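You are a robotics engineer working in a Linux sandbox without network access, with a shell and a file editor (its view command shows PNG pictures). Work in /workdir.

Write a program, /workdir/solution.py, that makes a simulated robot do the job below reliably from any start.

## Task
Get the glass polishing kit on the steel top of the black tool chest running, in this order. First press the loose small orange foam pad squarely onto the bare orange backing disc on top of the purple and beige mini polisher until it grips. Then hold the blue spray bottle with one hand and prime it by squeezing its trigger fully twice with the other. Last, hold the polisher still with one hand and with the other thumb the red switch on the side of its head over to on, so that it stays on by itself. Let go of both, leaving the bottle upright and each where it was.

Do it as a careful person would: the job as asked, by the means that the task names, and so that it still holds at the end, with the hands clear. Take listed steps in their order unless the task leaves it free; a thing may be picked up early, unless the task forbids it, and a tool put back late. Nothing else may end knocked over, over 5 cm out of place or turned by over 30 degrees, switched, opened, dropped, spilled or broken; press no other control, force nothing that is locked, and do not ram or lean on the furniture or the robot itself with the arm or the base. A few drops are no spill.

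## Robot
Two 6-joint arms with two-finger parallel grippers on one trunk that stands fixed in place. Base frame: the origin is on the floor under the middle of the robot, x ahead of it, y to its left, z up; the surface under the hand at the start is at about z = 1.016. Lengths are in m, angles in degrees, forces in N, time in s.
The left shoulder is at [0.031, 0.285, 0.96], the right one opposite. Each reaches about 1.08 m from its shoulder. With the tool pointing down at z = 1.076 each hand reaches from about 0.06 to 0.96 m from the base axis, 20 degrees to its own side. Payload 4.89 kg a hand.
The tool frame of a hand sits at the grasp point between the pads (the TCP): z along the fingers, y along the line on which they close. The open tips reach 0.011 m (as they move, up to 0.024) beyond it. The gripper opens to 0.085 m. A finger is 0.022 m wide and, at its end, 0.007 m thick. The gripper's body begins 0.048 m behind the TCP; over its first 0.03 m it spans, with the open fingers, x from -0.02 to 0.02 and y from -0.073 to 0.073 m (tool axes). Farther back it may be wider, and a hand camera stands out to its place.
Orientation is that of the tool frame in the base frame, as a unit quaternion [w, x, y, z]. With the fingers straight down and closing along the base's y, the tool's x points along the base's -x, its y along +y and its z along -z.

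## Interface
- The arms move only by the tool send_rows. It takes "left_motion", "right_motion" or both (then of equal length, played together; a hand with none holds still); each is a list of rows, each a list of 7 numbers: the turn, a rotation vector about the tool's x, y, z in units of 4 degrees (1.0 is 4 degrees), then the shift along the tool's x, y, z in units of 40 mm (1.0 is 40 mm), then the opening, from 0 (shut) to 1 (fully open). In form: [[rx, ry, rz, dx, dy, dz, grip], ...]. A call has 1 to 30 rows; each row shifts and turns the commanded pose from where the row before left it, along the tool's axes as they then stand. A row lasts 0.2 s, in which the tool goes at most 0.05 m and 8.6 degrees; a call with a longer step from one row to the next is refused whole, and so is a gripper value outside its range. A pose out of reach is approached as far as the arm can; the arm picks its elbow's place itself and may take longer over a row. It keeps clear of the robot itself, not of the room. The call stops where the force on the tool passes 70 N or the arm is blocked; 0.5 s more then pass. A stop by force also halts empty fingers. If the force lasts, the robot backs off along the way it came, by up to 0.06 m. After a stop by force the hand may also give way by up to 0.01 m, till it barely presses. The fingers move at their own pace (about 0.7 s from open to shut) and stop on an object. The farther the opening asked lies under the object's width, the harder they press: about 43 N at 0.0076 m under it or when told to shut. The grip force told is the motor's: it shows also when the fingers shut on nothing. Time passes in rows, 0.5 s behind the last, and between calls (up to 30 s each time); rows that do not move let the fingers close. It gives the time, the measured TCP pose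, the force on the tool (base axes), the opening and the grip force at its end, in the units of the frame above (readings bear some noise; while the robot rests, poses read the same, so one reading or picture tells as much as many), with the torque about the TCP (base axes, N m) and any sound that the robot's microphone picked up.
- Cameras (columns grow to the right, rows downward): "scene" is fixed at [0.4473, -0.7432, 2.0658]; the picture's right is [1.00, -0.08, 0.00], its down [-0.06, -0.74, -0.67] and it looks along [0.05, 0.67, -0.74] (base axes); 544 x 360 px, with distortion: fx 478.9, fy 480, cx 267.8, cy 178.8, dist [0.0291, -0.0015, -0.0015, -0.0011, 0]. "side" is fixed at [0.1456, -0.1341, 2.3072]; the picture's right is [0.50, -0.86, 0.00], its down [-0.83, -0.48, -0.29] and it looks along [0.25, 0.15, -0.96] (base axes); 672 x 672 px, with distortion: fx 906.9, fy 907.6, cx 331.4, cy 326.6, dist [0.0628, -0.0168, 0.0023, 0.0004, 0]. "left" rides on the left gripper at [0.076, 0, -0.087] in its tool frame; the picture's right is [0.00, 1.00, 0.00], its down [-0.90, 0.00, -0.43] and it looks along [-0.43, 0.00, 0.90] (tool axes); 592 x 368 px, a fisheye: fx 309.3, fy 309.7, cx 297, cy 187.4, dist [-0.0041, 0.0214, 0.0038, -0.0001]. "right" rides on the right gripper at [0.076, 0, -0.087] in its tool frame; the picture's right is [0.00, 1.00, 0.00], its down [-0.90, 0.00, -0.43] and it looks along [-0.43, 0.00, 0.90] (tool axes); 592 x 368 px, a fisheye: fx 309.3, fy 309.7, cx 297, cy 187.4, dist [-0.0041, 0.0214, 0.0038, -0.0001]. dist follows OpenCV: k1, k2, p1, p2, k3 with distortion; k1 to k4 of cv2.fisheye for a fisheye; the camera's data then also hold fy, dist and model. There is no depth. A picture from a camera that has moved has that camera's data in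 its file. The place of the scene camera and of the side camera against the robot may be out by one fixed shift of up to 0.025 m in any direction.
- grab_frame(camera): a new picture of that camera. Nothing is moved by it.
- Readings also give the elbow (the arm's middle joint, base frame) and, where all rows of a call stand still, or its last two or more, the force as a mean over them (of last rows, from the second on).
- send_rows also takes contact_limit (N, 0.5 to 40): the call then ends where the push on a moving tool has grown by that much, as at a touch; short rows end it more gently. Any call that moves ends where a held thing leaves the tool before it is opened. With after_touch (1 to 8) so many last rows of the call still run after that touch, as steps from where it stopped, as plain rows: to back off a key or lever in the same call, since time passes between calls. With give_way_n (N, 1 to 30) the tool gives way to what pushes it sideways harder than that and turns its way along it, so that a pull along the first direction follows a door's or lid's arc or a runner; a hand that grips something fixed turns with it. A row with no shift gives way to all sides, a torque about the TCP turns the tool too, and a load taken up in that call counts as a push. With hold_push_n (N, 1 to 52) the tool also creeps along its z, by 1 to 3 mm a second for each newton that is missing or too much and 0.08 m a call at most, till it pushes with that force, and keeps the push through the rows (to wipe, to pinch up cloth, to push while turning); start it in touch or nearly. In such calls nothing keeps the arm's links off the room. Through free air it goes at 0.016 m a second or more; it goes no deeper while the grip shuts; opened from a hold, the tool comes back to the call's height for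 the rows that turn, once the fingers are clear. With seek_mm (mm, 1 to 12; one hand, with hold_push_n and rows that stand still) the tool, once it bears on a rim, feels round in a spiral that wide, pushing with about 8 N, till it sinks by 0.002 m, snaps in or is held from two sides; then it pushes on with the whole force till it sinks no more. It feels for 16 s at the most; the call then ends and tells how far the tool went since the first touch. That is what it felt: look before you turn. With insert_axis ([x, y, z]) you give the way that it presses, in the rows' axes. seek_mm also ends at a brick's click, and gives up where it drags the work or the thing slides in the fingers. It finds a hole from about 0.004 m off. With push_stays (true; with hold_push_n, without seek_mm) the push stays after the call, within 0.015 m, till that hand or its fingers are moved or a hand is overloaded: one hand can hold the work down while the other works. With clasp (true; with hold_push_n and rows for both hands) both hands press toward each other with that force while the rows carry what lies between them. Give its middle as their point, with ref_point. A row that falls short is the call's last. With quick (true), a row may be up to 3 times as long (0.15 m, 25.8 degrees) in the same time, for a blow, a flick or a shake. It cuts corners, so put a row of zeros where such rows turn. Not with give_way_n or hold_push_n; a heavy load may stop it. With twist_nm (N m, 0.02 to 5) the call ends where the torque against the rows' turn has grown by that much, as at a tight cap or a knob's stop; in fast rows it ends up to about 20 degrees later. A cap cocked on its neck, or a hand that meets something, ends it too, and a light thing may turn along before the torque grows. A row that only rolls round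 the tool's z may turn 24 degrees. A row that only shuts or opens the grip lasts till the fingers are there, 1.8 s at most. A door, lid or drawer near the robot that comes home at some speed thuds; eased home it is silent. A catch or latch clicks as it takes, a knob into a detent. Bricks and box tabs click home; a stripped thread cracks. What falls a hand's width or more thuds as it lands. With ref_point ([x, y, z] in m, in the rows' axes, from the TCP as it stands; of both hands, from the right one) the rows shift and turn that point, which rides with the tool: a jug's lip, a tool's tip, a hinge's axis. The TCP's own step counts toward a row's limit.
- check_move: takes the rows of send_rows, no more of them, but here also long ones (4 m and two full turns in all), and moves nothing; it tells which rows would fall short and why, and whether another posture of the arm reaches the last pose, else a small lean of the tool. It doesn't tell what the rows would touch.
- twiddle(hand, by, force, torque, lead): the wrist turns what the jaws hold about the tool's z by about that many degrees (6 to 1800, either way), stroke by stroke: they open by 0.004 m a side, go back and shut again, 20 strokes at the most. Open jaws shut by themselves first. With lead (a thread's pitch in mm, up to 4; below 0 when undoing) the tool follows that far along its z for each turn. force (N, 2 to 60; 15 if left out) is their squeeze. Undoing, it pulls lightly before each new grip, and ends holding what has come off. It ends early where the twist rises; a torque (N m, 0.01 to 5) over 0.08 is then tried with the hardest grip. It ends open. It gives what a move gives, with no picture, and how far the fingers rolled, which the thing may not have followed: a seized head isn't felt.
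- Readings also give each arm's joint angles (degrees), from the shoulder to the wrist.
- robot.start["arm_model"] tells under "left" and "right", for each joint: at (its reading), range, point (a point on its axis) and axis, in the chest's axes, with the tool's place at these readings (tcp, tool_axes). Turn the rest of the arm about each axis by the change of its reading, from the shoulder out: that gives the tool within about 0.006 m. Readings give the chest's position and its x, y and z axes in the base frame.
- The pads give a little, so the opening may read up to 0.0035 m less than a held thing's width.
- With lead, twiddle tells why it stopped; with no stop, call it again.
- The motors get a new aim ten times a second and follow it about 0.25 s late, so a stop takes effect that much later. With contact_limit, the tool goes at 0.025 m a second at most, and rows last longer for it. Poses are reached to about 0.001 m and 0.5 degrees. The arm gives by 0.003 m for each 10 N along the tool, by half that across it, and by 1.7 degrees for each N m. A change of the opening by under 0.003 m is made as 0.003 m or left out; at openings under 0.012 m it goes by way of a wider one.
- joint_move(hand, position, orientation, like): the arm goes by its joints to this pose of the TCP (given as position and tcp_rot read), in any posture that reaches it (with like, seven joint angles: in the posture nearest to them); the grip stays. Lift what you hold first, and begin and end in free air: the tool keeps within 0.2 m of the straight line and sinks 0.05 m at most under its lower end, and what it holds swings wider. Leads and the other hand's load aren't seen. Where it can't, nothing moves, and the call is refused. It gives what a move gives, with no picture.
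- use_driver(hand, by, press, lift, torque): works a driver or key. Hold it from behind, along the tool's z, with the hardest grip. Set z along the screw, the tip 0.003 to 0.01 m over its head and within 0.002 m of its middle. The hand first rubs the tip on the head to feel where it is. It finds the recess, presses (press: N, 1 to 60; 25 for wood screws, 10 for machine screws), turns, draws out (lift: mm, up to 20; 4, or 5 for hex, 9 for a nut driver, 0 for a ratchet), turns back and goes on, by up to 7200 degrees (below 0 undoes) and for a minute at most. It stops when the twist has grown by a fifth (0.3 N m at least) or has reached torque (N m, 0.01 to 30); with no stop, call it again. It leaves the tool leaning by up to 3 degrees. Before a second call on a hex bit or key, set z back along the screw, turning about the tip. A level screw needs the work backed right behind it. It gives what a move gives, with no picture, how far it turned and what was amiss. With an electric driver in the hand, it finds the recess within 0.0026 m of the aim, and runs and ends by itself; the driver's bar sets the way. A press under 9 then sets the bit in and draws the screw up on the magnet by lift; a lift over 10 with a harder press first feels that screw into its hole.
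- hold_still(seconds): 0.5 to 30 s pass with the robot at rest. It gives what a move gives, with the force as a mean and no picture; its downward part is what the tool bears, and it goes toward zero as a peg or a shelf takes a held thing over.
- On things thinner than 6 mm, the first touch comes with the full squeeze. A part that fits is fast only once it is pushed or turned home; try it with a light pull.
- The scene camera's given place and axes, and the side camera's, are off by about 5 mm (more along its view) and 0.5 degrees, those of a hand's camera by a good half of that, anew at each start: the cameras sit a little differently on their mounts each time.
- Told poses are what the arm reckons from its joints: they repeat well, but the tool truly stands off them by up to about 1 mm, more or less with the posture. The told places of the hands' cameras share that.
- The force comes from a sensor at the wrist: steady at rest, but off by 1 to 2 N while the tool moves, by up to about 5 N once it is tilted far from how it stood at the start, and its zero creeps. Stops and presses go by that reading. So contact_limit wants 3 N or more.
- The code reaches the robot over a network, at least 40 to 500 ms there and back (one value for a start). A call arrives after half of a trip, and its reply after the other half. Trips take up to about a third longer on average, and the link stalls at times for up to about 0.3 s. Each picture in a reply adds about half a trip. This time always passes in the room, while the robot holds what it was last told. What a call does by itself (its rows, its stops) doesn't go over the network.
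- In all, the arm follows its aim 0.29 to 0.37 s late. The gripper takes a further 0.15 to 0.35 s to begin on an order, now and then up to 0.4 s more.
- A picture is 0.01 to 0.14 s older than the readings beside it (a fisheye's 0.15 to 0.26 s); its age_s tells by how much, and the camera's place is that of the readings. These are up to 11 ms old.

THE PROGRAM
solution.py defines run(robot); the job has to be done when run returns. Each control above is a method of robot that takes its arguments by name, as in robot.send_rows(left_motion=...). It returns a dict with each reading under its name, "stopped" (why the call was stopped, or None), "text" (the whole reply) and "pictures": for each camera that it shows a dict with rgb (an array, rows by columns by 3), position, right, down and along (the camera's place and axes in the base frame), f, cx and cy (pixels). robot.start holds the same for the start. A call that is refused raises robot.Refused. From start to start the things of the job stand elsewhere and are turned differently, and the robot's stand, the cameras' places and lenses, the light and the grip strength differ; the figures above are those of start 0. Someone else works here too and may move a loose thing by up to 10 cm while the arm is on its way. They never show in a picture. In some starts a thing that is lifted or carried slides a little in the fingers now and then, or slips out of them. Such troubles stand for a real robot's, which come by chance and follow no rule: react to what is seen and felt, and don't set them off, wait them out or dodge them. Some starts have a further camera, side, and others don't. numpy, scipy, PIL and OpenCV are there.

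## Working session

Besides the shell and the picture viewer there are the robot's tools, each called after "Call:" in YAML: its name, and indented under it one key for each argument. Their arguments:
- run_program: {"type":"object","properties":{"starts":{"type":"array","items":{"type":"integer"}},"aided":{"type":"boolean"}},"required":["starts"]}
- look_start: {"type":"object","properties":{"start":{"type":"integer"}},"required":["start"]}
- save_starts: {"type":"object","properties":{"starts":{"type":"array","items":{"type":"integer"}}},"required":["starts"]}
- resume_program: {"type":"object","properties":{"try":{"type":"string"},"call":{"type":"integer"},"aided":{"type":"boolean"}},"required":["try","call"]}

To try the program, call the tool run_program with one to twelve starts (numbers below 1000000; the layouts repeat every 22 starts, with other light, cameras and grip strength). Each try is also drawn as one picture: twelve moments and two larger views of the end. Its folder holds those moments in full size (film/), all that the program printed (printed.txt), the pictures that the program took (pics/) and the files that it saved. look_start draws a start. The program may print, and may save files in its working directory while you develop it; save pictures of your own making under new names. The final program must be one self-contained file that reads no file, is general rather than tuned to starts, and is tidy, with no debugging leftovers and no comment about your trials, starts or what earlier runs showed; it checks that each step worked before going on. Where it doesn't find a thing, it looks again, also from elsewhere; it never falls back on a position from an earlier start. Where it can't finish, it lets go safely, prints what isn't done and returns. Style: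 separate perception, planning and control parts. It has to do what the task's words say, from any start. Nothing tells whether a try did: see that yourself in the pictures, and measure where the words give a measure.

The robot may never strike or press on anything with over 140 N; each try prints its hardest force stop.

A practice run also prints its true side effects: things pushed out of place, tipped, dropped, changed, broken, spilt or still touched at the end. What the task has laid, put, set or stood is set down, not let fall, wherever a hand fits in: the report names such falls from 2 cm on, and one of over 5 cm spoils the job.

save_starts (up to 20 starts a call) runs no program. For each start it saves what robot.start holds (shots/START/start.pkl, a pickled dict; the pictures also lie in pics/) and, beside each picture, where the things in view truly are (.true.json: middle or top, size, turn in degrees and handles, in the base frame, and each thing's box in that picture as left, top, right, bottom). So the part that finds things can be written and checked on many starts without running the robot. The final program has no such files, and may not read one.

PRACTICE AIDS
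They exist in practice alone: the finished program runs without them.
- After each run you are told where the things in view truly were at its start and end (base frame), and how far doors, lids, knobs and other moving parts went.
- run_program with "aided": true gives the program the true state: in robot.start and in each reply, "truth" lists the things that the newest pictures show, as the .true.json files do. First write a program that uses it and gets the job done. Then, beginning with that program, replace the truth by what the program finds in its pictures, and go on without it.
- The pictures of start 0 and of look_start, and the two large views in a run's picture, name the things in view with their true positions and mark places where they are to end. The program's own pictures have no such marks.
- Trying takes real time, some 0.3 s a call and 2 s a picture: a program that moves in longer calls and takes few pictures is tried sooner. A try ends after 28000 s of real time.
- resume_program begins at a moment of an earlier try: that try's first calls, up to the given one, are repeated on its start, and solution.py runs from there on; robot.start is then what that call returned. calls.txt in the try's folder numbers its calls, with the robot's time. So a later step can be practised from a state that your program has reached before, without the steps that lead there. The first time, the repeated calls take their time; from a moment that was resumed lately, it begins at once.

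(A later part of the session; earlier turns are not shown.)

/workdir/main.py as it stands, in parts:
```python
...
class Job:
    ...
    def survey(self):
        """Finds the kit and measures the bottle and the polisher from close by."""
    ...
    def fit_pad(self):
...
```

View /workdir/runs/026_start44006/film.png

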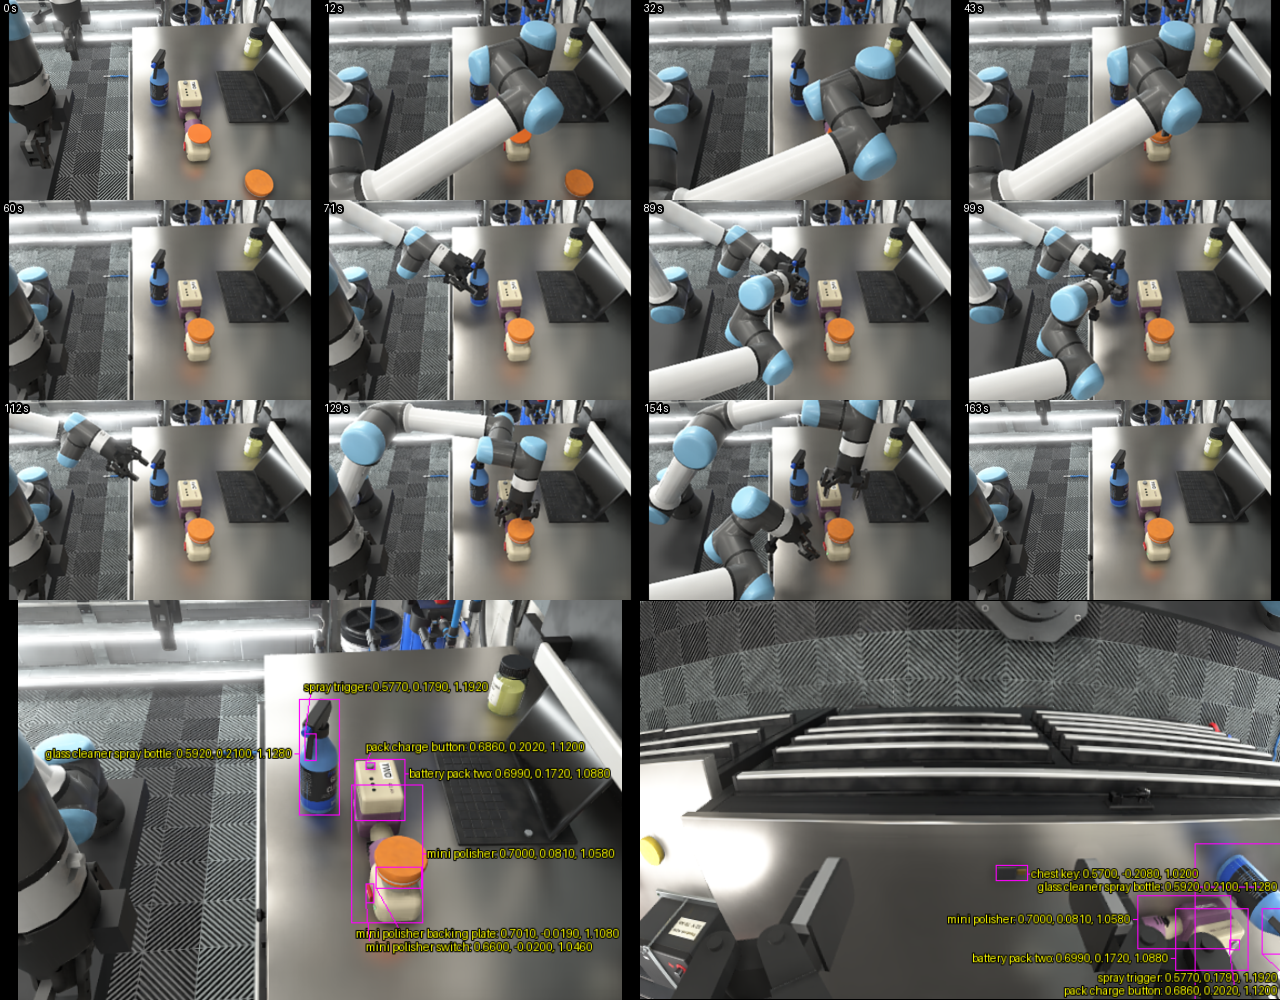

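Call:
run_program:
  starts: [44012,44013,44014,44015,44016,44017,44018,44019,44020,44021]
  aided: false

```text
start 44012: the program ran to its end; ended at 165 s after 88 calls; force stops 0; side effects: none; picture: runs/027_start44012/film.png
truly, at the start (base frame, m): mini polisher backing plate middle [0.65, -0.12, 1.108], turned to 0.0 degrees (shut 0.0, open 360.0); glass cleaner spray bottle middle [0.618, 0.308, 1.128], turned 76.0 degrees; spray trigger middle [0.61, 0.274, 1.192], turned to -0.0 degrees (shut 0.0, open 18.0); mini polisher middle [0.65, -0.02, 1.058], turned -90.0 degrees; mini polisher switch middle [0.609, -0.12, 1.046], turned to -7.0 degrees (shut -7.0, open 7.0); chest key middle [0.52, -0.309, 1.02], turned -90.0 degrees; pack charge button middle [0.638, 0.101, 1.12], slid to -0.0 (shut 0.0, open 0.003); chest lock knob middle [0.429, -0.085, 0.947], turned to 0.0 degrees (shut 0.0, open 90.0); battery pack two middle [0.65, 0.071, 1.088], turned -90.0 degrees; mini polisher speed dial middle [0.65, 0.141, 1.038], turned to 0.0 degrees (shut 0.0, open 135.0); small cutting pad middle [0.81, -0.25, 1.027], turned -90.0 degrees
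truly, at the end (base frame, m): mini polisher backing plate middle [0.649, -0.12, 1.108], turned to 9897.3 degrees (shut 0.0, open 360.0); glass cleaner spray bottle middle [0.619, 0.308, 1.128], turned 76.0 degrees; spray trigger middle [0.611, 0.275, 1.192], turned to -0.0 degrees (shut 0.0, open 18.0); mini polisher middle [0.649, -0.02, 1.058], turned -90.0 degrees; mini polisher switch middle [0.608, -0.121, 1.046], turned to 7.0 degrees (shut -7.0, open 7.0); chest key middle [0.52, -0.309, 1.02], turned -90.0 degrees; small cutting pad middle [0.649, -0.12, 1.125], turned 87.0 degrees; pack charge button middle [0.638, 0.101, 1.12], slid to -0.0 (shut 0.0, open 0.003); chest lock knob middle [0.429, -0.085, 0.947], turned to 0.0 degrees (shut 0.0, open 90.0); mini polisher speed dial middle [0.65, 0.141, 1.038], turned to 0.0 degrees (shut 0.0, open 135.0)
truly, parts that move: mini polisher backing plate turns from 0 (shut) to 360 (open) degrees: 0 at the start, 0 to 9897.3 on the way, 9897.3 at the end; spray trigger turns from 0 (shut) to 18 (open) degrees: -0 at the start, -0 to 18 on the way, -0 at the end; mini polisher switch turns from -7 (shut) to 7 (open) degrees: -7 at the start, -7 to 7 on the way, 7 at the end; pack charge button slides from 0 (shut) to 3 (open) mm: -0 at the start, -0 to -0 on the way, -0 at the end; chest lock knob turns from 0 (shut) to 90 (open) degrees: 0 at the start, 0 to 0 on the way, 0 at the end; mini polisher speed dial turns from 0 (shut) to 135 (open) degrees: 0 at the start, 0 to 0 on the way, 0 at the end; tablet power key slides from 0 (shut) to 3 (open) mm: -0 at the start, -0 to -0 on the way, -0 at the end; wide top chest drawer slides from 0 (shut) to 464 (open) mm: 0 at the start, 0 to 0 on the way, 0 at the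 end
Done: finding the kit
Done: fitting the pad
Done: priming the bottle
Done: switching the polisher on

start 44013: the program ran to its end; ended at 182 s after 93 calls; force stops 0; side effects: none; picture: runs/027_start44013/film.png
truly, at the start (base frame, m): mini polisher backing plate middle [0.7, -0.07, 1.108], turned to 0.0 degrees (shut 0.0, open 360.0); glass cleaner spray bottle middle [0.601, 0.128, 1.128], turned 102.0 degrees; spray trigger middle [0.608, 0.094, 1.192], turned to -0.0 degrees (shut 0.0, open 18.0); mini polisher middle [0.7, 0.03, 1.058], turned -90.0 degrees; mini polisher switch middle [0.659, -0.07, 1.046], turned to -7.0 degrees (shut -7.0, open 7.0); chest key middle [0.57, -0.259, 1.02], turned -90.0 degrees; pack charge button middle [0.688, 0.151, 1.12], slid to -0.0 (shut 0.0, open 0.003); chest lock knob middle [0.479, -0.035, 0.947], turned to 0.0 degrees (shut 0.0, open 90.0); battery pack two middle [0.7, 0.121, 1.088], turned -90.0 degrees; mini polisher speed dial middle [0.7, 0.191, 1.038], turned to 0.0 degrees (shut 0.0, open 135.0)
truly, at the end (base frame, m): mini polisher backing plate middle [0.699, -0.07, 1.108], turned to 10615.7 degrees (shut 0.0, open 360.0); glass cleaner spray bottle middle [0.601, 0.128, 1.128], turned 102.0 degrees; spray trigger middle [0.608, 0.094, 1.192], turned to -0.0 degrees (shut 0.0, open 18.0); mini polisher middle [0.698, 0.03, 1.058], turned -90.0 degrees; mini polisher switch middle [0.658, -0.071, 1.046], turned to 7.0 degrees (shut -7.0, open 7.0); chest key middle [0.57, -0.259, 1.02], turned -90.0 degrees; pack charge button middle [0.686, 0.15, 1.12], slid to -0.0 (shut 0.0, open 0.003); small cutting pad middle [0.699, -0.07, 1.125], turned 86.0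 degrees
truly, parts that move: mini polisher backing plate turns from 0 (shut) to 360 (open) degrees: 0 at the start, 0 to 10615.7 on the way, 10615.7 at the end; spray trigger turns from 0 (shut) to 18 (open) degrees: -0 at the start, -0 to 18 on the way, -0 at the end; mini polisher switch turns from -7 (shut) to 7 (open) degrees: -7 at the start, -7 to 7 on the way, 7 at the end; pack charge button slides from 0 (shut) to 3 (open) mm: -0 at the start, -0 to -0 on the way, -0 at the end; chest lock knob turns from 0 (shut) to 90 (open) degrees: 0 at the start, 0 to 0 on the way, 0 at the end; mini polisher speed dial turns from 0 (shut) to 135 (open) degrees: 0 at the start, 0 to 0 on the way, 0 at the end; tablet power key slides from 0 (shut) to 3 (open) mm: -0 at the start, -0 to -0 on the way, -0 at the end; wide top chest drawer slides from 0 (shut) to 464 (open) mm: 0 at the start, 0 to 0 on the way, 0 at the end
Done: finding the kit
Done: fitting the pad
Done: priming the bottle
Done: switching the polisher on

start 44014: the program ran to its end; ended at 253 s after 152 calls; force stops 0; side effects: none; picture: runs/027_start44014/film.png
truly, at the start (base frame, m): mini polisher backing plate middle [0.7, -0.07, 1.108], turned to 0.0 degrees (shut 0.0, open 360.0); glass cleaner spray bottle middle [0.608, 0.129, 1.128], turned 100.0 degrees; spray trigger middle [0.614, 0.095, 1.192], turned to -0.0 degrees (shut 0.0, open 18.0); mini polisher middle [0.7, 0.03, 1.058], turned -90.0 degrees; mini polisher switch middle [0.659, -0.07, 1.046], turned to -7.0 degrees (shut -7.0, open 7.0); chest key middle [0.57, -0.259, 1.02], turned -90.0 degrees; chest lock knob middle [0.479, -0.035, 0.947], turned to 0.0 degrees (shut 0.0, open 90.0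); pack charge button middle [0.688, 0.151, 1.12], slid to -0.0 (shut 0.0, open 0.003); battery pack two middle [0.7, 0.121, 1.088], turned -90.0 degrees; mini polisher speed dial middle [0.7, 0.191, 1.038], turned to 0.0 degrees (shut 0.0, open 135.0)
truly, at the end (base frame, m): mini polisher backing plate middle [0.702, -0.07, 1.108], turned to 9464.1 degrees (shut 0.0, open 360.0); glass cleaner spray bottle middle [0.609, 0.128, 1.128], turned 99.0 degrees; spray trigger middle [0.614, 0.094, 1.192], turned to -0.0 degrees (shut 0.0, open 18.0); mini polisher middle [0.702, 0.03, 1.058], turned -90.0 degrees; mini polisher switch middle [0.661, -0.071, 1.046], turned to 7.0 degrees (shut -7.0, open 7.0); chest key middle [0.57, -0.259, 1.02], turned -90.0 degrees; pack charge button middle [0.689, 0.151, 1.12], slid to -0.0 (shut 0.0, open 0.003); small cutting pad middle [0.702, -0.07, 1.125], turned 2.0 degrees; chest lock knob middle [0.479, -0.035, 0.947], turned to 0.0 degrees (shut 0.0, open 90.0)
truly, parts that move: mini polisher backing plate turns from 0 (shut) to 360 (open) degrees: 0 at the start, 0 to 9464.1 on the way, 9464.1 at the end; spray trigger turns from 0 (shut) to 18 (open) degrees: -0 at the start, -0 to 18 on the way, -0 at the end; mini polisher switch turns from -7 (shut) to 7 (open) degrees: -7 at the start, -7 to 7 on the way, 7 at the end; chest lock knob turns from 0 (shut) to 90 (open) degrees: 0 at the start, 0 to 0 on the way, 0 at the end; pack charge button slides from 0 (shut) to 3 (open) mm: -0 at the start, -0 to -0 on the way, -0 at the end; mini polisher speed dial turns from 0 (shut) to 135 (open) degrees: 0 at the start, 0 to 0 on the way, 0 at the end; tablet power key slides from 0 (shut) to 3 (open) mm: -0 at the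 start, -0 to -0 on the way, -0 at the end; wide top chest drawer slides from 0 (shut) to 464 (open) mm: 0 at the start, 0 to 0 on the way, 0 at the end
Done: finding the kit
Done: fitting the pad
Done: priming the bottle
Done: switching the polisher on

start 44015: the program ran to its end; ended at 145 s after 81 calls; force stops 0; side effects: none; picture: runs/027_start44015/film.png
truly, at the start (base frame, m): mini polisher backing plate middle [0.7, -0.12, 1.108], turned to 0.0 degrees (shut 0.0, open 360.0); glass cleaner spray bottle middle [0.584, 0.221, 1.128], turned 72.0 degrees; spray trigger middle [0.573, 0.188, 1.192], turned to -0.0 degrees (shut 0.0, open 18.0); mini polisher middle [0.7, -0.019, 1.058], turned -90.0 degrees; mini polisher switch middle [0.659, -0.12, 1.046], turned to -7.0 degrees (shut -7.0, open 7.0); chest key middle [0.57, -0.308, 1.02], turned -90.0 degrees; pack charge button middle [0.688, 0.101, 1.12], slid to -0.0 (shut 0.0, open 0.003); chest lock knob middle [0.479, -0.085, 0.947], turned to 0.0 degrees (shut 0.0, open 90.0); battery pack two middle [0.7, 0.071, 1.088], turned -90.0 degrees; mini polisher speed dial middle [0.7, 0.141, 1.038], turned to 0.0 degrees (shut 0.0, open 135.0)
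truly, at the end (base frame, m): mini polisher backing plate middle [0.702, -0.12, 1.108], turned to 9432.4 degrees (shut 0.0, open 360.0); glass cleaner spray bottle middle [0.583, 0.22, 1.128], turned 71.0 degrees; spray trigger middle [0.573, 0.188, 1.192], turned to -0.0 degrees (shut 0.0, open 18.0); mini polisher middle [0.702, -0.019, 1.058], turned -90.0 degrees; mini polisher switch middle [0.661, -0.12, 1.046], turned to 7.0 degrees (shut -7.0, open 7.0); chest key middle [0.57, -0.308, 1.02], turned -90.0 degrees; small cutting pad middle [0.702, -0.12, 1.125], turned -17.0 degrees; chest lock knob middle [0.479, -0.085, 0.947], turned to 0.0 degrees (shut 0.0, open 90.0)
truly, parts that move: mini polisher backing plate turns from 0 (shut) to 360 (open) degrees: 0 at the start, 0 to 9432.4 on the way, 9432.4 at the end; spray trigger turns from 0 (shut) to 18 (open) degrees: -0 at the start, -0 to 18 on the way, -0 at the end; mini polisher switch turns from -7 (shut) to 7 (open) degrees: -7 at the start, -7 to 7 on the way, 7 at the end; pack charge button slides from 0 (shut) to 3 (open) mm: -0 at the start, -0 to -0 on the way, -0 at the end; chest lock knob turns from 0 (shut) to 90 (open) degrees: 0 at the start, 0 to 0 on the way, 0 at the end; mini polisher speed dial turns from 0 (shut) to 135 (open) degrees: 0 at the start, 0 to 0 on the way, 0 at the end; tablet power key slides from 0 (shut) to 3 (open) mm: -0 at the start, -0 to -0 on the way, -0 at the end; wide top chest drawer slides from 0 (shut) to 464 (open) mm: 0 at the start, 0 to 0 on the way, 0 at the end
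Done: finding the kit
Done: fitting the pad
Done: priming the bottle
Done: switching the polisher on

start 44016: the program ran to its end; ended at 168 s after 86 calls; force stops 0; side effects: none; picture: runs/027_start44016/film.png
truly, at the start (base frame, m): mini polisher backing plate middle [0.6, -0.02, 1.108], turned to 0.0 degrees (shut 0.0, open 360.0); glass cleaner spray bottle middle [0.468, 0.28, 1.128], turned 55.0 degrees; spray trigger middle [0.448, 0.252, 1.192], turned to -0.0 degrees (shut 0.0, open 18.0); mini polisher middle [0.6, 0.08, 1.058], turned -90.0 degrees; mini polisher switch middle [0.559, -0.02, 1.046], turned to -7.0 degrees (shut -7.0, open 7.0); pack charge button middle [0.588, 0.201, 1.12], slid to -0.0 (shut 0.0, open 0.003); battery pack two middle [0.6, 0.171, 1.088], turned -90.0 degrees; mini polisher speed dial middle [0.6, 0.241, 1.038], turned to 0.0 degrees (shut 0.0, open 135.0); chest key middle [0.47, -0.209, 1.02], turned -90.0 degrees; chest lock knob middle [0.379, 0.015, 0.947], turned to 0.0 degrees (shut 0.0, open 90.0)
truly, at the end (base frame, m): mini polisher backing plate middle [0.6, -0.02, 1.108], turned to 10024.1 degrees (shut 0.0, open 360.0); glass cleaner spray bottle middle [0.468, 0.28, 1.128], turned 55.0 degrees; spray trigger middle [0.448, 0.251, 1.192], turned to -0.0 degrees (shut 0.0, open 18.0); mini polisher middle [0.6, 0.08, 1.058], turned -90.0 degrees; mini polisher switch middle [0.559, -0.02, 1.046], turned to 7.0 degrees (shut -7.0, open 7.0); chest key middle [0.47, -0.209, 1.02], turned -90.0 degrees; pack charge button middle [0.588, 0.201, 1.12], slid to -0.0 (shut 0.0, open 0.003); battery pack two middle [0.6, 0.171, 1.088], turned -90.0 degrees; mini polisher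 speed dial middle [0.6, 0.241, 1.038], turned to 0.0 degrees (shut 0.0, open 135.0); small cutting pad middle [0.6, -0.02, 1.125], turned -151.0 degrees
truly, parts that move: mini polisher backing plate turns from 0 (shut) to 360 (open) degrees: 0 at the start, 0 to 10024.1 on the way, 10024.1 at the end; spray trigger turns from 0 (shut) to 18 (open) degrees: -0 at the start, -0 to 18 on the way, -0 at the end; mini polisher switch turns from -7 (shut) to 7 (open) degrees: -7 at the start, -7 to 7 on the way, 7 at the end; pack charge button slides from 0 (shut) to 3 (open) mm: -0 at the start, -0 to -0 on the way, -0 at the end; mini polisher speed dial turns from 0 (shut) to 135 (open) degrees: 0 at the start, 0 to 0 on the way, 0 at the end; chest lock knob turns from 0 (shut) to 90 (open) degrees: 0 at the start, 0 to 0 on the way, 0 at the end; tablet power key slides from 0 (shut) to 3 (open) mm: -0 at the start, -0 to -0 on the way, -0 at the end; wide top chest drawer slides from 0 (shut) to 464 (open) mm: 0 at the start, 0 to 0 on the way, 0 at the end
Done: finding the kit
Done: fitting the pad
Done: priming the bottle
Done: switching the polisher on

start 44017: the program ran to its end; ended at 151 s after 82 calls; force stops 0; side effects: none; picture: runs/027_start44017/film.png
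truly, at the start (base frame, m): mini polisher backing plate middle [0.65, -0.07, 1.108], turned to 0.0 degrees (shut 0.0, open 360.0); glass cleaner spray bottle middle [0.587, 0.269, 1.128], turned 78.0 degrees; spray trigger middle [0.58, 0.235, 1.192], turned to -0.0 degrees (shut 0.0, open 18.0); mini polisher middle [0.65, 0.03, 1.058], turned -90.0 degrees; mini polisher switch middle [0.609, -0.07, 1.046], turned to -7.0 degrees (shut -7.0, open 7.0); chest key middle [0.52, -0.259, 1.02], turned -90.0 degrees; pack charge button middle [0.638, 0.151, 1.12], slid to -0.0 (shut 0.0, open 0.003); battery pack two middle [0.65, 0.121, 1.088], turned -90.0 degrees; chest lock knob middle [0.429, -0.035, 0.947], turned to 0.0 degrees (shut 0.0, open 90.0); mini polisher speed dial middle [0.65, 0.191, 1.038], turned to 0.0 degrees (shut 0.0, open 135.0)
truly, at the end (base frame, m): mini polisher backing plate middle [0.651, -0.07, 1.108], turned to 8988.7 degrees (shut 0.0, open 360.0); glass cleaner spray bottle middle [0.587, 0.267, 1.128], turned 77.0 degrees; spray trigger middle [0.58, 0.234, 1.192], turned to -0.0 degrees (shut 0.0, open 18.0); mini polisher middle [0.651, 0.03, 1.058], turned -90.0 degrees; mini polisher switch middle [0.61, -0.071, 1.046], turned to 7.0 degrees (shut -7.0, open 7.0); chest key middle [0.52, -0.259, 1.02], turned -90.0 degrees; pack charge button middle [0.638, 0.151, 1.12], slid to -0.0 (shut 0.0, open 0.003); small cutting pad middle [0.651, -0.07, 1.125], turned -101.0 degrees; battery pack two middle [0.65, 0.121, 1.088], turned -90.0 degrees; mini polisher speed dial middle [0.65, 0.191, 1.038], turned to 0.0 degrees (shut 0.0, open 135.0); chest lock knob middle [0.429, -0.035, 0.947], turned to 0.0 degrees (shut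 0.0, open 90.0)
truly, parts that move: mini polisher backing plate turns from 0 (shut) to 360 (open) degrees: 0 at the start, 0 to 8988.7 on the way, 8988.7 at the end; spray trigger turns from 0 (shut) to 18 (open) degrees: -0 at the start, -0 to 18 on the way, -0 at the end; mini polisher switch turns from -7 (shut) to 7 (open) degrees: -7 at the start, -7 to 7 on the way, 7 at the end; pack charge button slides from 0 (shut) to 3 (open) mm: -0 at the start, -0 to -0 on the way, -0 at the end; chest lock knob turns from 0 (shut) to 90 (open) degrees: 0 at the start, 0 to 0 on the way, 0 at the end; mini polisher speed dial turns from 0 (shut) to 135 (open) degrees: 0 at the start, 0 to 0 on the way, 0 at the end; tablet power key slides from 0 (shut) to 3 (open) mm: -0 at the start, -0 to -0 on the way, -0 at the end; wide top chest drawer slides from 0 (shut) to 464 (open) mm: 0 at the start, 0 to 0 on the way, 0 at the end
Done: finding the kit
Done: fitting the pad
Done: priming the bottle
Done: switching the polisher on

start 44018: the program ran to its end; ended at 167 s after 88 calls; force stops 0; side effects: none; picture: runs/027_start44018/film.png
truly, at the start (base frame, m): mini polisher backing plate middle [0.7, -0.07, 1.108], turned to 0.0 degrees (shut 0.0, open 360.0); glass cleaner spray bottle middle [0.651, 0.282, 1.128], turned 99.0 degrees; spray trigger middle [0.657, 0.248, 1.192], turned to -0.0 degrees (shut 0.0, open 18.0); mini polisher middle [0.7, 0.03, 1.058], turned -90.0 degrees; mini polisher switch middle [0.659, -0.07, 1.046], turned to -7.0 degrees (shut -7.0, open 7.0); pack charge button middle [0.688, 0.151, 1.12], slid to -0.0 (shut 0.0, open 0.003); chest key middle [0.57, -0.259, 1.02], turned -90.0 degrees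; battery pack two middle [0.7, 0.121, 1.088], turned -90.0 degrees; chest lock knob middle [0.479, -0.035, 0.947], turned to 0.0 degrees (shut 0.0, open 90.0); mini polisher speed dial middle [0.7, 0.191, 1.038], turned to 0.0 degrees (shut 0.0, open 135.0)
truly, at the end (base frame, m): mini polisher backing plate middle [0.696, -0.07, 1.108], turned to 10367.4 degrees (shut 0.0, open 360.0); glass cleaner spray bottle middle [0.651, 0.282, 1.128], turned 99.0 degrees; spray trigger middle [0.657, 0.248, 1.192], turned to -0.0 degrees (shut 0.0, open 18.0); mini polisher middle [0.697, 0.031, 1.058], turned -90.0 degrees; mini polisher switch middle [0.655, -0.07, 1.046], turned to 7.0 degrees (shut -7.0, open 7.0); chest key middle [0.57, -0.259, 1.02], turned -90.0 degrees; pack charge button middle [0.685, 0.151, 1.12], slid to -0.0 (shut 0.0, open 0.003); small cutting pad middle [0.696, -0.07, 1.125], turned -163.0 degrees
truly, parts that move: mini polisher backing plate turns from 0 (shut) to 360 (open) degrees: 0 at the start, 0 to 10367.4 on the way, 10367.4 at the end; spray trigger turns from 0 (shut) to 18 (open) degrees: -0 at the start, -0 to 18 on the way, -0 at the end; mini polisher switch turns from -7 (shut) to 7 (open) degrees: -7 at the start, -7 to 7 on the way, 7 at the end; pack charge button slides from 0 (shut) to 3 (open) mm: -0 at the start, -0 to -0 on the way, -0 at the end; chest lock knob turns from 0 (shut) to 90 (open) degrees: 0 at the start, 0 to 0 on the way, 0 at the end; mini polisher speed dial turns from 0 (shut) to 135 (open) degrees: 0 at the start, 0 to 0 on the way, 0 at the end; tablet power key slides from 0 (shut) to 3 (open) mm: -0 at the start, -0 to -0 on the way, -0 at the end; wide top chest drawer slides from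 0 (shut) to 464 (open) mm: 0 at the start, 0 to 0 on the way, 0 at the end
Done: finding the kit
Done: fitting the pad
Done: priming the bottle
Done: switching the polisher on

start 44019: the program ran to its end; ended at 152 s after 84 calls; force stops 0; side effects: none; picture: runs/027_start44019/film.png
truly, at the start (base frame, m): mini polisher backing plate middle [0.65, -0.07, 1.108], turned to 0.0 degrees (shut 0.0, open 360.0); glass cleaner spray bottle middle [0.515, 0.261, 1.128], turned 82.0 degrees; spray trigger middle [0.51, 0.227, 1.192], turned to -0.0 degrees (shut 0.0, open 18.0); mini polisher middle [0.65, 0.03, 1.058], turned -90.0 degrees; mini polisher switch middle [0.609, -0.07, 1.046], turned to -7.0 degrees (shut -7.0, open 7.0); pack charge button middle [0.638, 0.151, 1.12], slid to -0.0 (shut 0.0, open 0.003); chest key middle [0.52, -0.259, 1.02], turned -90.0 degrees; battery pack two middle [0.65, 0.121, 1.088], turned -90.0 degrees; chest lock knob middle [0.429, -0.035, 0.947], turned to 0.0 degrees (shut 0.0, open 90.0); mini polisher speed dial middle [0.65, 0.191, 1.038], turned to 0.0 degrees (shut 0.0, open 135.0)
truly, at the end (base frame, m): mini polisher backing plate middle [0.649, -0.07, 1.108], turned to 9052.1 degrees (shut 0.0, open 360.0); glass cleaner spray bottle middle [0.516, 0.263, 1.128], turned 83.0 degrees; spray trigger middle [0.511, 0.228, 1.192], turned to -0.0 degrees (shut 0.0, open 18.0); mini polisher middle [0.649, 0.031, 1.058], turned -90.0 degrees; mini polisher switch middle [0.608, -0.07, 1.046], turned to 7.0 degrees (shut -7.0, open 7.0); chest key middle [0.52, -0.259, 1.02], turned -90.0 degrees; pack charge button middle [0.638, 0.151, 1.12], slid to -0.0 (shut 0.0,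 open 0.003); small cutting pad middle [0.649, -0.07, 1.125], turned -38.0 degrees; battery pack two middle [0.65, 0.121, 1.088], turned -90.0 degrees; mini polisher speed dial middle [0.65, 0.191, 1.038], turned to 0.0 degrees (shut 0.0, open 135.0); chest lock knob middle [0.429, -0.035, 0.947], turned to 0.0 degrees (shut 0.0, open 90.0)
truly, parts that move: mini polisher backing plate turns from 0 (shut) to 360 (open) degrees: 0 at the start, 0 to 9052.1 on the way, 9052.1 at the end; spray trigger turns from 0 (shut) to 18 (open) degrees: -0 at the start, -0 to 18 on the way, -0 at the end; mini polisher switch turns from -7 (shut) to 7 (open) degrees: -7 at the start, -7 to 7 on the way, 7 at the end; pack charge button slides from 0 (shut) to 3 (open) mm: -0 at the start, -0 to -0 on the way, -0 at the end; chest lock knob turns from 0 (shut) to 90 (open) degrees: 0 at the start, 0 to 0 on the way, 0 at the end; mini polisher speed dial turns from 0 (shut) to 135 (open) degrees: 0 at the start, 0 to 0 on the way, 0 at the end; tablet power key slides from 0 (shut) to 3 (open) mm: -0 at the start, -0 to -0 on the way, -0 at the end; wide top chest drawer slides from 0 (shut) to 464 (open) mm: 0 at the start, 0 to 0 on the way, 0 at the end
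Done: finding the kit
Done: fitting the pad
Done: priming the bottle
Done: switching the polisher on

start 44020: the program ran to its end; ended at 164 s after 83 calls; force stops 0; side effects: none; picture: runs/027_start44020/film.png
truly, at the start (base frame, m): mini polisher backing plate middle [0.65, -0.07, 1.108], turned to 0.0 degrees (shut 0.0, open 360.0); glass cleaner spray bottle middle [0.514, 0.188, 1.128], turned 48.0 degrees; spray trigger middle [0.491, 0.163, 1.192], turned to -0.0 degrees (shut 0.0, open 18.0); mini polisher middle [0.65, 0.03, 1.058], turned -90.0 degrees; mini polisher switch middle [0.609, -0.07, 1.046], turned to -7.0 degrees (shut -7.0, open 7.0); chest key middle [0.52, -0.259, 1.02], turned -90.0 degrees; pack charge button middle [0.638, 0.151, 1.12], slid to -0.0 (shut 0.0, open 0.003); chest lock knob middle [0.429, -0.035, 0.947], turned to 0.0 degrees (shut 0.0, open 90.0); battery pack two middle [0.65, 0.121, 1.088], turned -90.0 degrees; mini polisher speed dial middle [0.65, 0.191, 1.038], turned to 0.0 degrees (shut 0.0, open 135.0); small cutting pad middle [0.81, -0.2, 1.027], turned -90.0 degrees
truly, at the end (base frame, m): mini polisher backing plate middle [0.652, -0.07, 1.108], turned to 9950.1 degrees (shut 0.0, open 360.0); glass cleaner spray bottle middle [0.513, 0.187, 1.128], turned 48.0 degrees; spray trigger middle [0.49, 0.161, 1.192], turned to -0.0 degrees (shut 0.0, open 18.0); mini polisher middle [0.652, 0.03, 1.058], turned -90.0 degrees; mini polisher switch middle [0.611, -0.07, 1.046], turned to 7.0 degrees (shut -7.0, open 7.0); chest key middle [0.52, -0.259, 1.02], turned -90.0 degrees; pack charge button middle [0.64, 0.151, 1.12], slid to -0.0 (shut 0.0, open 0.003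); small cutting pad middle [0.652, -0.07, 1.125], turned 140.0 degrees; battery pack two middle [0.652, 0.121, 1.088], turned -90.0 degrees; mini polisher speed dial middle [0.651, 0.191, 1.038], turned to 0.0 degrees (shut 0.0, open 135.0); chest lock knob middle [0.429, -0.035, 0.947], turned to 0.0 degrees (shut 0.0, open 90.0)
truly, parts that move: mini polisher backing plate turns from 0 (shut) to 360 (open) degrees: 0 at the start, 0 to 9950.1 on the way, 9950.1 at the end; spray trigger turns from 0 (shut) to 18 (open) degrees: -0 at the start, -0 to 18 on the way, -0 at the end; mini polisher switch turns from -7 (shut) to 7 (open) degrees: -7 at the start, -7 to 7 on the way, 7 at the end; pack charge button slides from 0 (shut) to 3 (open) mm: -0 at the start, -0 to -0 on the way, -0 at the end; chest lock knob turns from 0 (shut) to 90 (open) degrees: 0 at the start, 0 to 0 on the way, 0 at the end; mini polisher speed dial turns from 0 (shut) to 135 (open) degrees: 0 at the start, 0 to 0 on the way, 0 at the end; tablet power key slides from 0 (shut) to 3 (open) mm: -0 at the start, -0 to -0 on the way, -0 at the end; wide top chest drawer slides from 0 (shut) to 464 (open) mm: 0 at the start, 0 to 0 on the way, 0 at the end
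Done: finding the kit
Done: fitting the pad
Done: priming the bottle
Done: switching the polisher on

start 44021: the program ran to its end; ended at 156 s after 87 calls; force stops 0; side effects: none; picture: runs/027_start44021/film.png
truly, at the start (base frame, m): mini polisher backing plate middle [0.6, -0.07, 1.108], turned to 0.0 degrees (shut 0.0, open 360.0); glass cleaner spray bottle middle [0.63, 0.324, 1.128], turned 104.0 degrees; spray trigger middle [0.638, 0.29, 1.192], turned to -0.0 degrees (shut 0.0, open 18.0); mini polisher middle [0.6, 0.03, 1.058], turned -90.0 degrees; mini polisher switch middle [0.559, -0.07, 1.046], turned to -7.0 degrees (shut -7.0, open 7.0); chest key middle [0.47, -0.259, 1.02], turned -90.0 degrees; pack charge button middle [0.588, 0.151, 1.12], slid to -0.0 (shut 0.0, open 0.003); battery pack two middle [0.6, 0.121, 1.088], turned -90.0 degrees; mini polisher speed dial middle [0.6, 0.191, 1.038], turned to 0.0 degrees (shut 0.0, open 135.0); chest lock knob middle [0.379, -0.035, 0.947], turned to 0.0 degrees (shut 0.0, open 90.0); small cutting pad middle [0.76, -0.2, 1.027], turned -90.0 degrees
truly, at the end (base frame, m): mini polisher backing plate middle [0.603, -0.07, 1.108], turned to 8904.2 degrees (shut 0.0, open 360.0); glass cleaner spray bottle middle [0.63, 0.325, 1.128], turned 105.0 degrees; spray trigger middle [0.639, 0.291, 1.192], turned to -0.0 degrees (shut 0.0, open 18.0); mini polisher middle [0.602, 0.03, 1.058], turned -90.0 degrees; mini polisher switch middle [0.562, -0.071, 1.046], turned to 7.0 degrees (shut -7.0, open 7.0); chest key middle [0.47, -0.259, 1.02], turned -90.0 degrees; pack charge button middle [0.589, 0.151, 1.12], slid to -0.0 (shut 0.0, open 0.003);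 small cutting pad middle [0.603, -0.07, 1.125], turned 175.0 degrees; battery pack two middle [0.601, 0.121, 1.088], turned -90.0 degrees; mini polisher speed dial middle [0.6, 0.191, 1.038], turned to 0.0 degrees (shut 0.0, open 135.0); chest lock knob middle [0.379, -0.035, 0.947], turned to 0.0 degrees (shut 0.0, open 90.0)
truly, parts that move: mini polisher backing plate turns from 0 (shut) to 360 (open) degrees: 0 at the start, 0 to 8904.2 on the way, 8904.2 at the end; spray trigger turns from 0 (shut) to 18 (open) degrees: -0 at the start, -0 to 18 on the way, -0 at the end; mini polisher switch turns from -7 (shut) to 7 (open) degrees: -7 at the start, -7 to 7 on the way, 7 at the end; pack charge button slides from 0 (shut) to 3 (open) mm: -0 at the start, -0 to -0 on the way, -0 at the end; mini polisher speed dial turns from 0 (shut) to 135 (open) degrees: 0 at the start, 0 to 0 on the way, 0 at the end; chest lock knob turns from 0 (shut) to 90 (open) degrees: 0 at the start, 0 to 0 on the way, 0 at the end; tablet screen turns from 0 (shut) to 115 (open) degrees: 110 at the start, 110 to 110 on the way, 110 at the end; tablet power key slides from 0 (shut) to 3 (open) mm: -0 at the start, -0 to -0 on the way, -0 at the end
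Done: finding the kit
Done: fitting the pad
Done: priming the bottle
Done: switching the polisher on
```

```bash
cd /workdir && python3 - <<'EOF'
import glob, os, re
for d in sorted(glob.glob('runs/02[67]_start*')):
    calls = [l.split() for l in open(d+'/calls.txt')]
    pat = ''.join('g' if c[-1]=='grab_frame' else 's' for c in calls)
    print(d[-5:], len(calls), 'recoveries', len(re.findall('ggg+', pat)), pat)
EOF
ls runs/027_start44014/pics | grep png | tr '\n' ' '; echo; ls runs/026_start44003/pics | grep png | tr '\n' ' '; cat mont.py
```

```text
44000 83 recoveries 0 sgssgsgsgsgsssssgsssssgsssssgsssgsgsssssgssssssssssssssssgssgssssgsssssssssgssgssss
44001 89 recoveries 0 sssgsgssgsgsgsgsgsssssgsssssgsssssgsssgsgssssgsssssssssssssssssssgssgssssgsssssssssgssgss
44002 85 recoveries 0 ssgssgsgsgsgsssssgsssssgsssssgsssgsgsssssgsssssssssssssssssssgssgssssgsssssssssgssgss
44003 104 recoveries 1 ssgssgsgsgsgsssssssssgsgsggggsgsgsgsssssgsssssgsssssgssgsgssssgssssssssssssssssssgssgssssgssssssssgssgss
44004 81 recoveries 0 ssgssgsgsgsgsssssgsssssgsssssgssgsgssssgssssssssssssssssgssgssssgsssssssssgsssgss
44005 85 recoveries 0 sssgsgssgsgsgsgsgsssssgsssssgsssssgsssgsgssssgsssssssssssssssssgssgssssgsssssssgssgss
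44006 80 recoveries 0 ssgssgsgsgsgsssssgsssssgsssssgssgsgssssgsssssssssssssssssgssgssssgssssssssgssgss
44007 85 recoveries 0 sssgsgssgsgsgsgsssssgsssssgsssssgsssgsgsssssgsssssssssssssssssgssgssssgssssssssgssgss
44008 102 recoveries 1 ssgssgsgsgsgsssssssssgsgsggggsgsgsgsssssgsssssgsssssgssgsgssssgssssssssssssssssssgssgssssgssssssgssgss
44009 85 recoveries 0 sssgsgssgsgsgsgsssssgsssssgsssssgssgsgssssgssssssssssssssssssgssgssssgsssssssssgssgss
44010 85 recoveries 0 ssgsgssgsgsgsgsssssgsssssgsssssgsssgsgssssgssssssssssssssssgsssgssssgsssssssssgssgsss
44011 84 recoveries 0 sssgssgsgsgsgsgsssssgsssssgsssssgssgsgssssgssssssssssssssssgsssgsssssgssssssssgssgss
44012 88 recoveries 0 sssgsgssgsgsgsgsgsgsssssgsssssgsssssgssgsgssssgssssssssssssssssssgssgssssgsssssssgssgsss
44013 93 recoveries 0 sssgsgssgsgsgsgsgsssssgsssssgsssssgsssgsgsssssgssssssssssssssssssssgssgssssgsssssssssssgssgss
44014 152 recoveries 3 sssgssgsgsgsgsssssssssgsgsggggsgsgsgssssssssssgsgsggggsgsgsgssssssssgsgsggggsgsgsgsssssgsssssgsssssgssgsgssssgssssssssssssssssssgssgssssgsssssssssgssgss
44015 81 recoveries 0 ssgssgsgsgsgsssssgsssssgsssssgssgsgssssgssssssssssssssssgssgsssssgssssssssgssgsss
44016 86 recoveries 0 sssgssgsgsgsgsssssgsssssgsssssgsssgsgssssgsssssssssssssssssssgssgsssssgsssssssssgssgss
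44017 82 recoveries 0 sssgsgssgsgsgsgsssssgsssssgsssssgsssgsgssssgssssssssssssssssgssgssssgsssssssgssgss
44018 88 recoveries 0 ssgsgssgsgsgsgsssssgsssssgsssssgsssgsgsssssgsssssssssssssssssssgssgsssssgsssssssssgssgss
44019 84 recoveries 0 ssgsgssgsgsgsgsssssgsssssgsssssgsssgsgssssgssssssssssssssssgsssgsssssgssssssssgssgss
44020 83 recoveries 0 ssgssgsgsgsgsssssgsssssgsssssgsssgsgssssgsssssssssssssssssgssgsssssgsssssssssgssgss
44021 87 recoveries 0 sssgsgssgsgsgsgsssssgsssssgsssssgsssgsgssssgsssssssssssssssssssgssgssssgsssssssssgssgss
000_left.png 000_right.png 000_scene.png 000_side.png 005_left.png 009_right.png 011_right.png 014_right.png 016_right.png 029_right.png 031_right.png 034_scene.png 035_right.png 036_left.png 037_side.png 040_right.png 042_right.png 044_right.png 058_right.png 060_right.png 063_scene.png 064_right.png 065_left.png 066_side.png 069_right.png 071_right.png 073_right.png 085_right.png 087_right.png 090_scene.png 091_right.png 092_left.png 093_side.png 095_right.png 098_right.png 100_right.png 108_right.png 115_right.png 123_right.png 126_left.png 129_left.png 135_right.png 157_left.png 161_right.png 167_left.png 178_left.png 181_left.png 
000_left.png 000_right.png 000_scene.png 000_side.png 004_left.png 008_right.png 010_right.png 013_right.png 015_right.png 028_right.png 030_right.png 032_scene.png 033_right.png 034_left.png 035_side.png 037_right.png 040_right.png 042_right.png 050_right.png 057_right.png 065_right.png 069_left.png 071_left.png 078_right.png 102_left.png 106_right.png 112_left.png 123_left.png 126_left.png import pickle, numpy as np, cv2
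for cam in ['scene','side','left','right']:
    ims=[]
    for s in range(22):
        d=pickle.load(open(f'shots/{s}/start.pkl','rb'))
        p=d['pictures'][cam]
        im=p['rgb'][:,:,::-1].copy()
        if cam in('scene','side'): print(s,cam,im.shape,p['position'],p['along'],p['f'])
        h,w=im.shape[:2]
        W,H=(480,320) if cam!='side' else (400,400)
        sc=min(W/w,H/h)
        im=cv2.resize(im,None,fx=sc,fy=sc,interpolation=cv2.INTER_AREA)
        c=np.zeros((H,W,3),np.uint8); c[:im.shape[0],:im.shape[1]]=im[:H,:W]
        cv2.putText(c,str(s),(5,20),0,0.7,(0,255,0),2)
        ims.append(c)
    ims+= [np.zeros_like(ims[0])]*2
    for k in range(2):
        cv2.imwrite(f'v/m_{cam}{k}.jpg',np.vstack([np.hstack(ims[k*12+r*4:k*12+r*4+4]) for r in range(3)]))
```

View /workdir/runs/027_start44014/film.png

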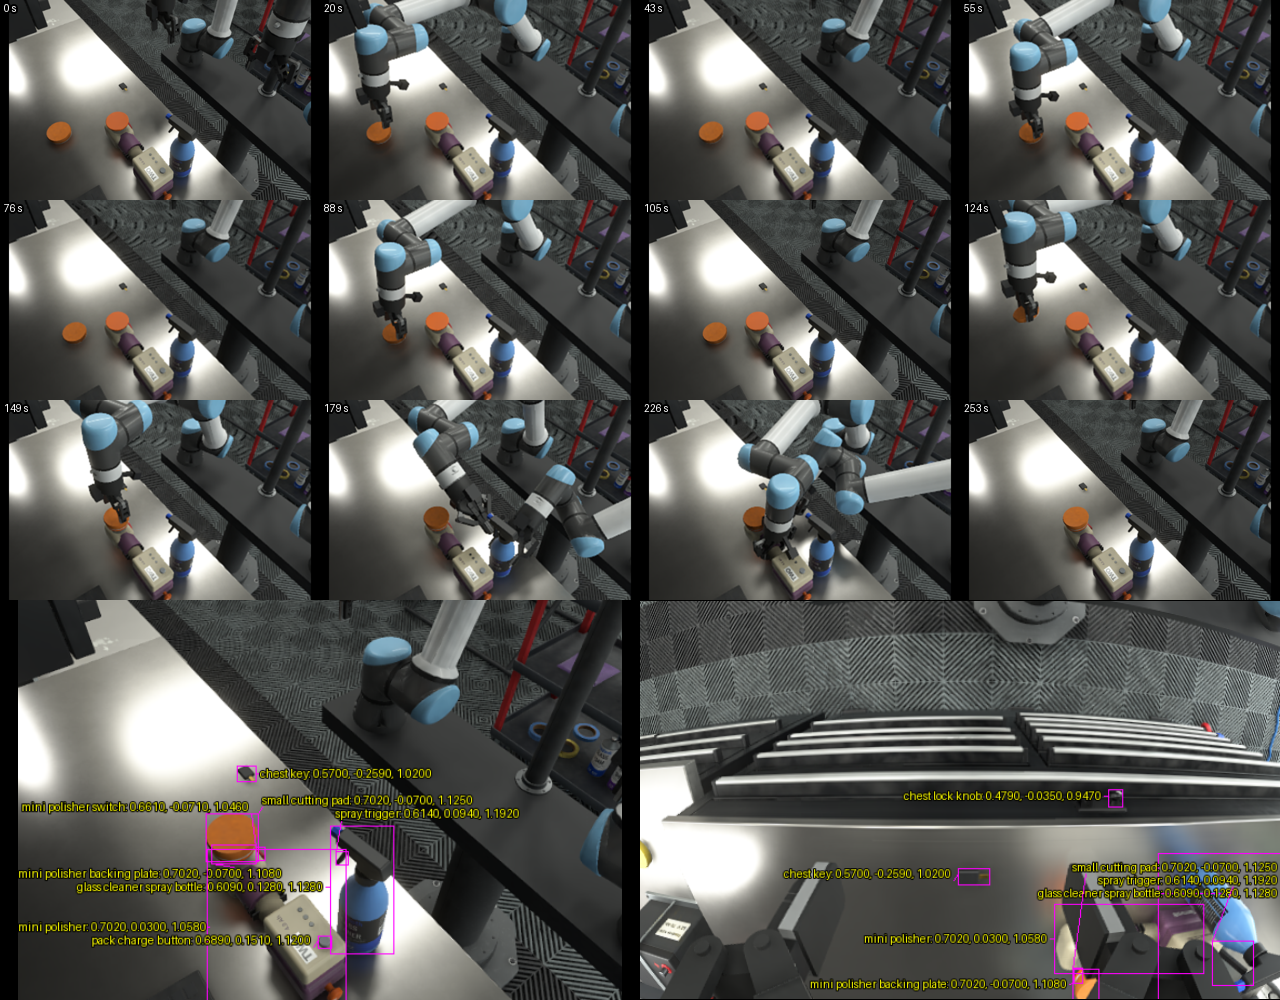

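```bash
cd /workdir && cat probe_grip.py; cat > probe_slip.py <<'EOF'


# ---- development: log the pad's true place around each grip and carry ----
def _truth(job):
    out = []
    for c in ("right", "scene"):
        T = job.link.robot.grab_frame(camera=c)["truth"]; out += T["things"] if isinstance(T, dict) else T
    return [{k: v for k, v in t.items() if k not in ("box", "name")} for t in out if t["name"] == "small cutting pad"][:1]
def run(robot):
    job = Job(robot)
    try:
        job.survey(); job.fit_pad(); print("fitted")
    except Unfinished as e:
        print("stopped", e)
EOF
cat main.py dev_suffix.py probe_slip.py > solution.py; python3 -c "import solution"
python3 - <<'EOF'
import cv2, numpy as np, glob
ims=[]
for d in ('runs/026_start44003','runs/026_start44008'):
    f=sorted(glob.glob(d+'/pics/*_scene.png'))
    ims.append(np.hstack([cv2.resize(cv2.imread(x),(540,360)) for x in f[:2]]))
cv2.imwrite('v/slips.png',np.vstack(ims))
EOF
```

```text
def run(robot):
    link=Link(robot); h=Hand(link,'right'); R=h.aim.axes; lean=np.degrees(np.arccos(-R[2,2])); print('lean',lean)
    def truth():
        T=robot.grab_frame(camera='right')['truth']; T=T['things'] if isinstance(T,dict) else T
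        return np.array([t for t in T if t['name']=='small cutting pad'][0]['centre'])
    for dz in DZ:
        out=[]
        for rep in range(4):
            c=truth(); c[2]=TOP
            goal=backed(Pose(c+(0.0145+dz+0.011*np.sin(np.radians(lean)))*UP,R),.008)
            h.move([goal],.005); z0=h.read('position')[2]
            h.grip(W); a='z%.1f>%.1f F%.0f %.1f/%.0f'%(1e3*(z0-TOP),1e3*(h.read('position')[2]-TOP),h.read('force')[2],1e3*h.read('width'),h.read('finger_force'))
            ok=h.move([moved(goal,.045*UP)],.025); a+=' up %.1f/%.0f%s'%(1e3*h.read('width'),h.read('finger_force'),'' if ok else ' LOST')
            h.move([moved(goal,.005*UP)],.01); h.grip(OPEN); out.append(a)
        print('%.0f'%(1e3*dz),' | '.join(out))
```

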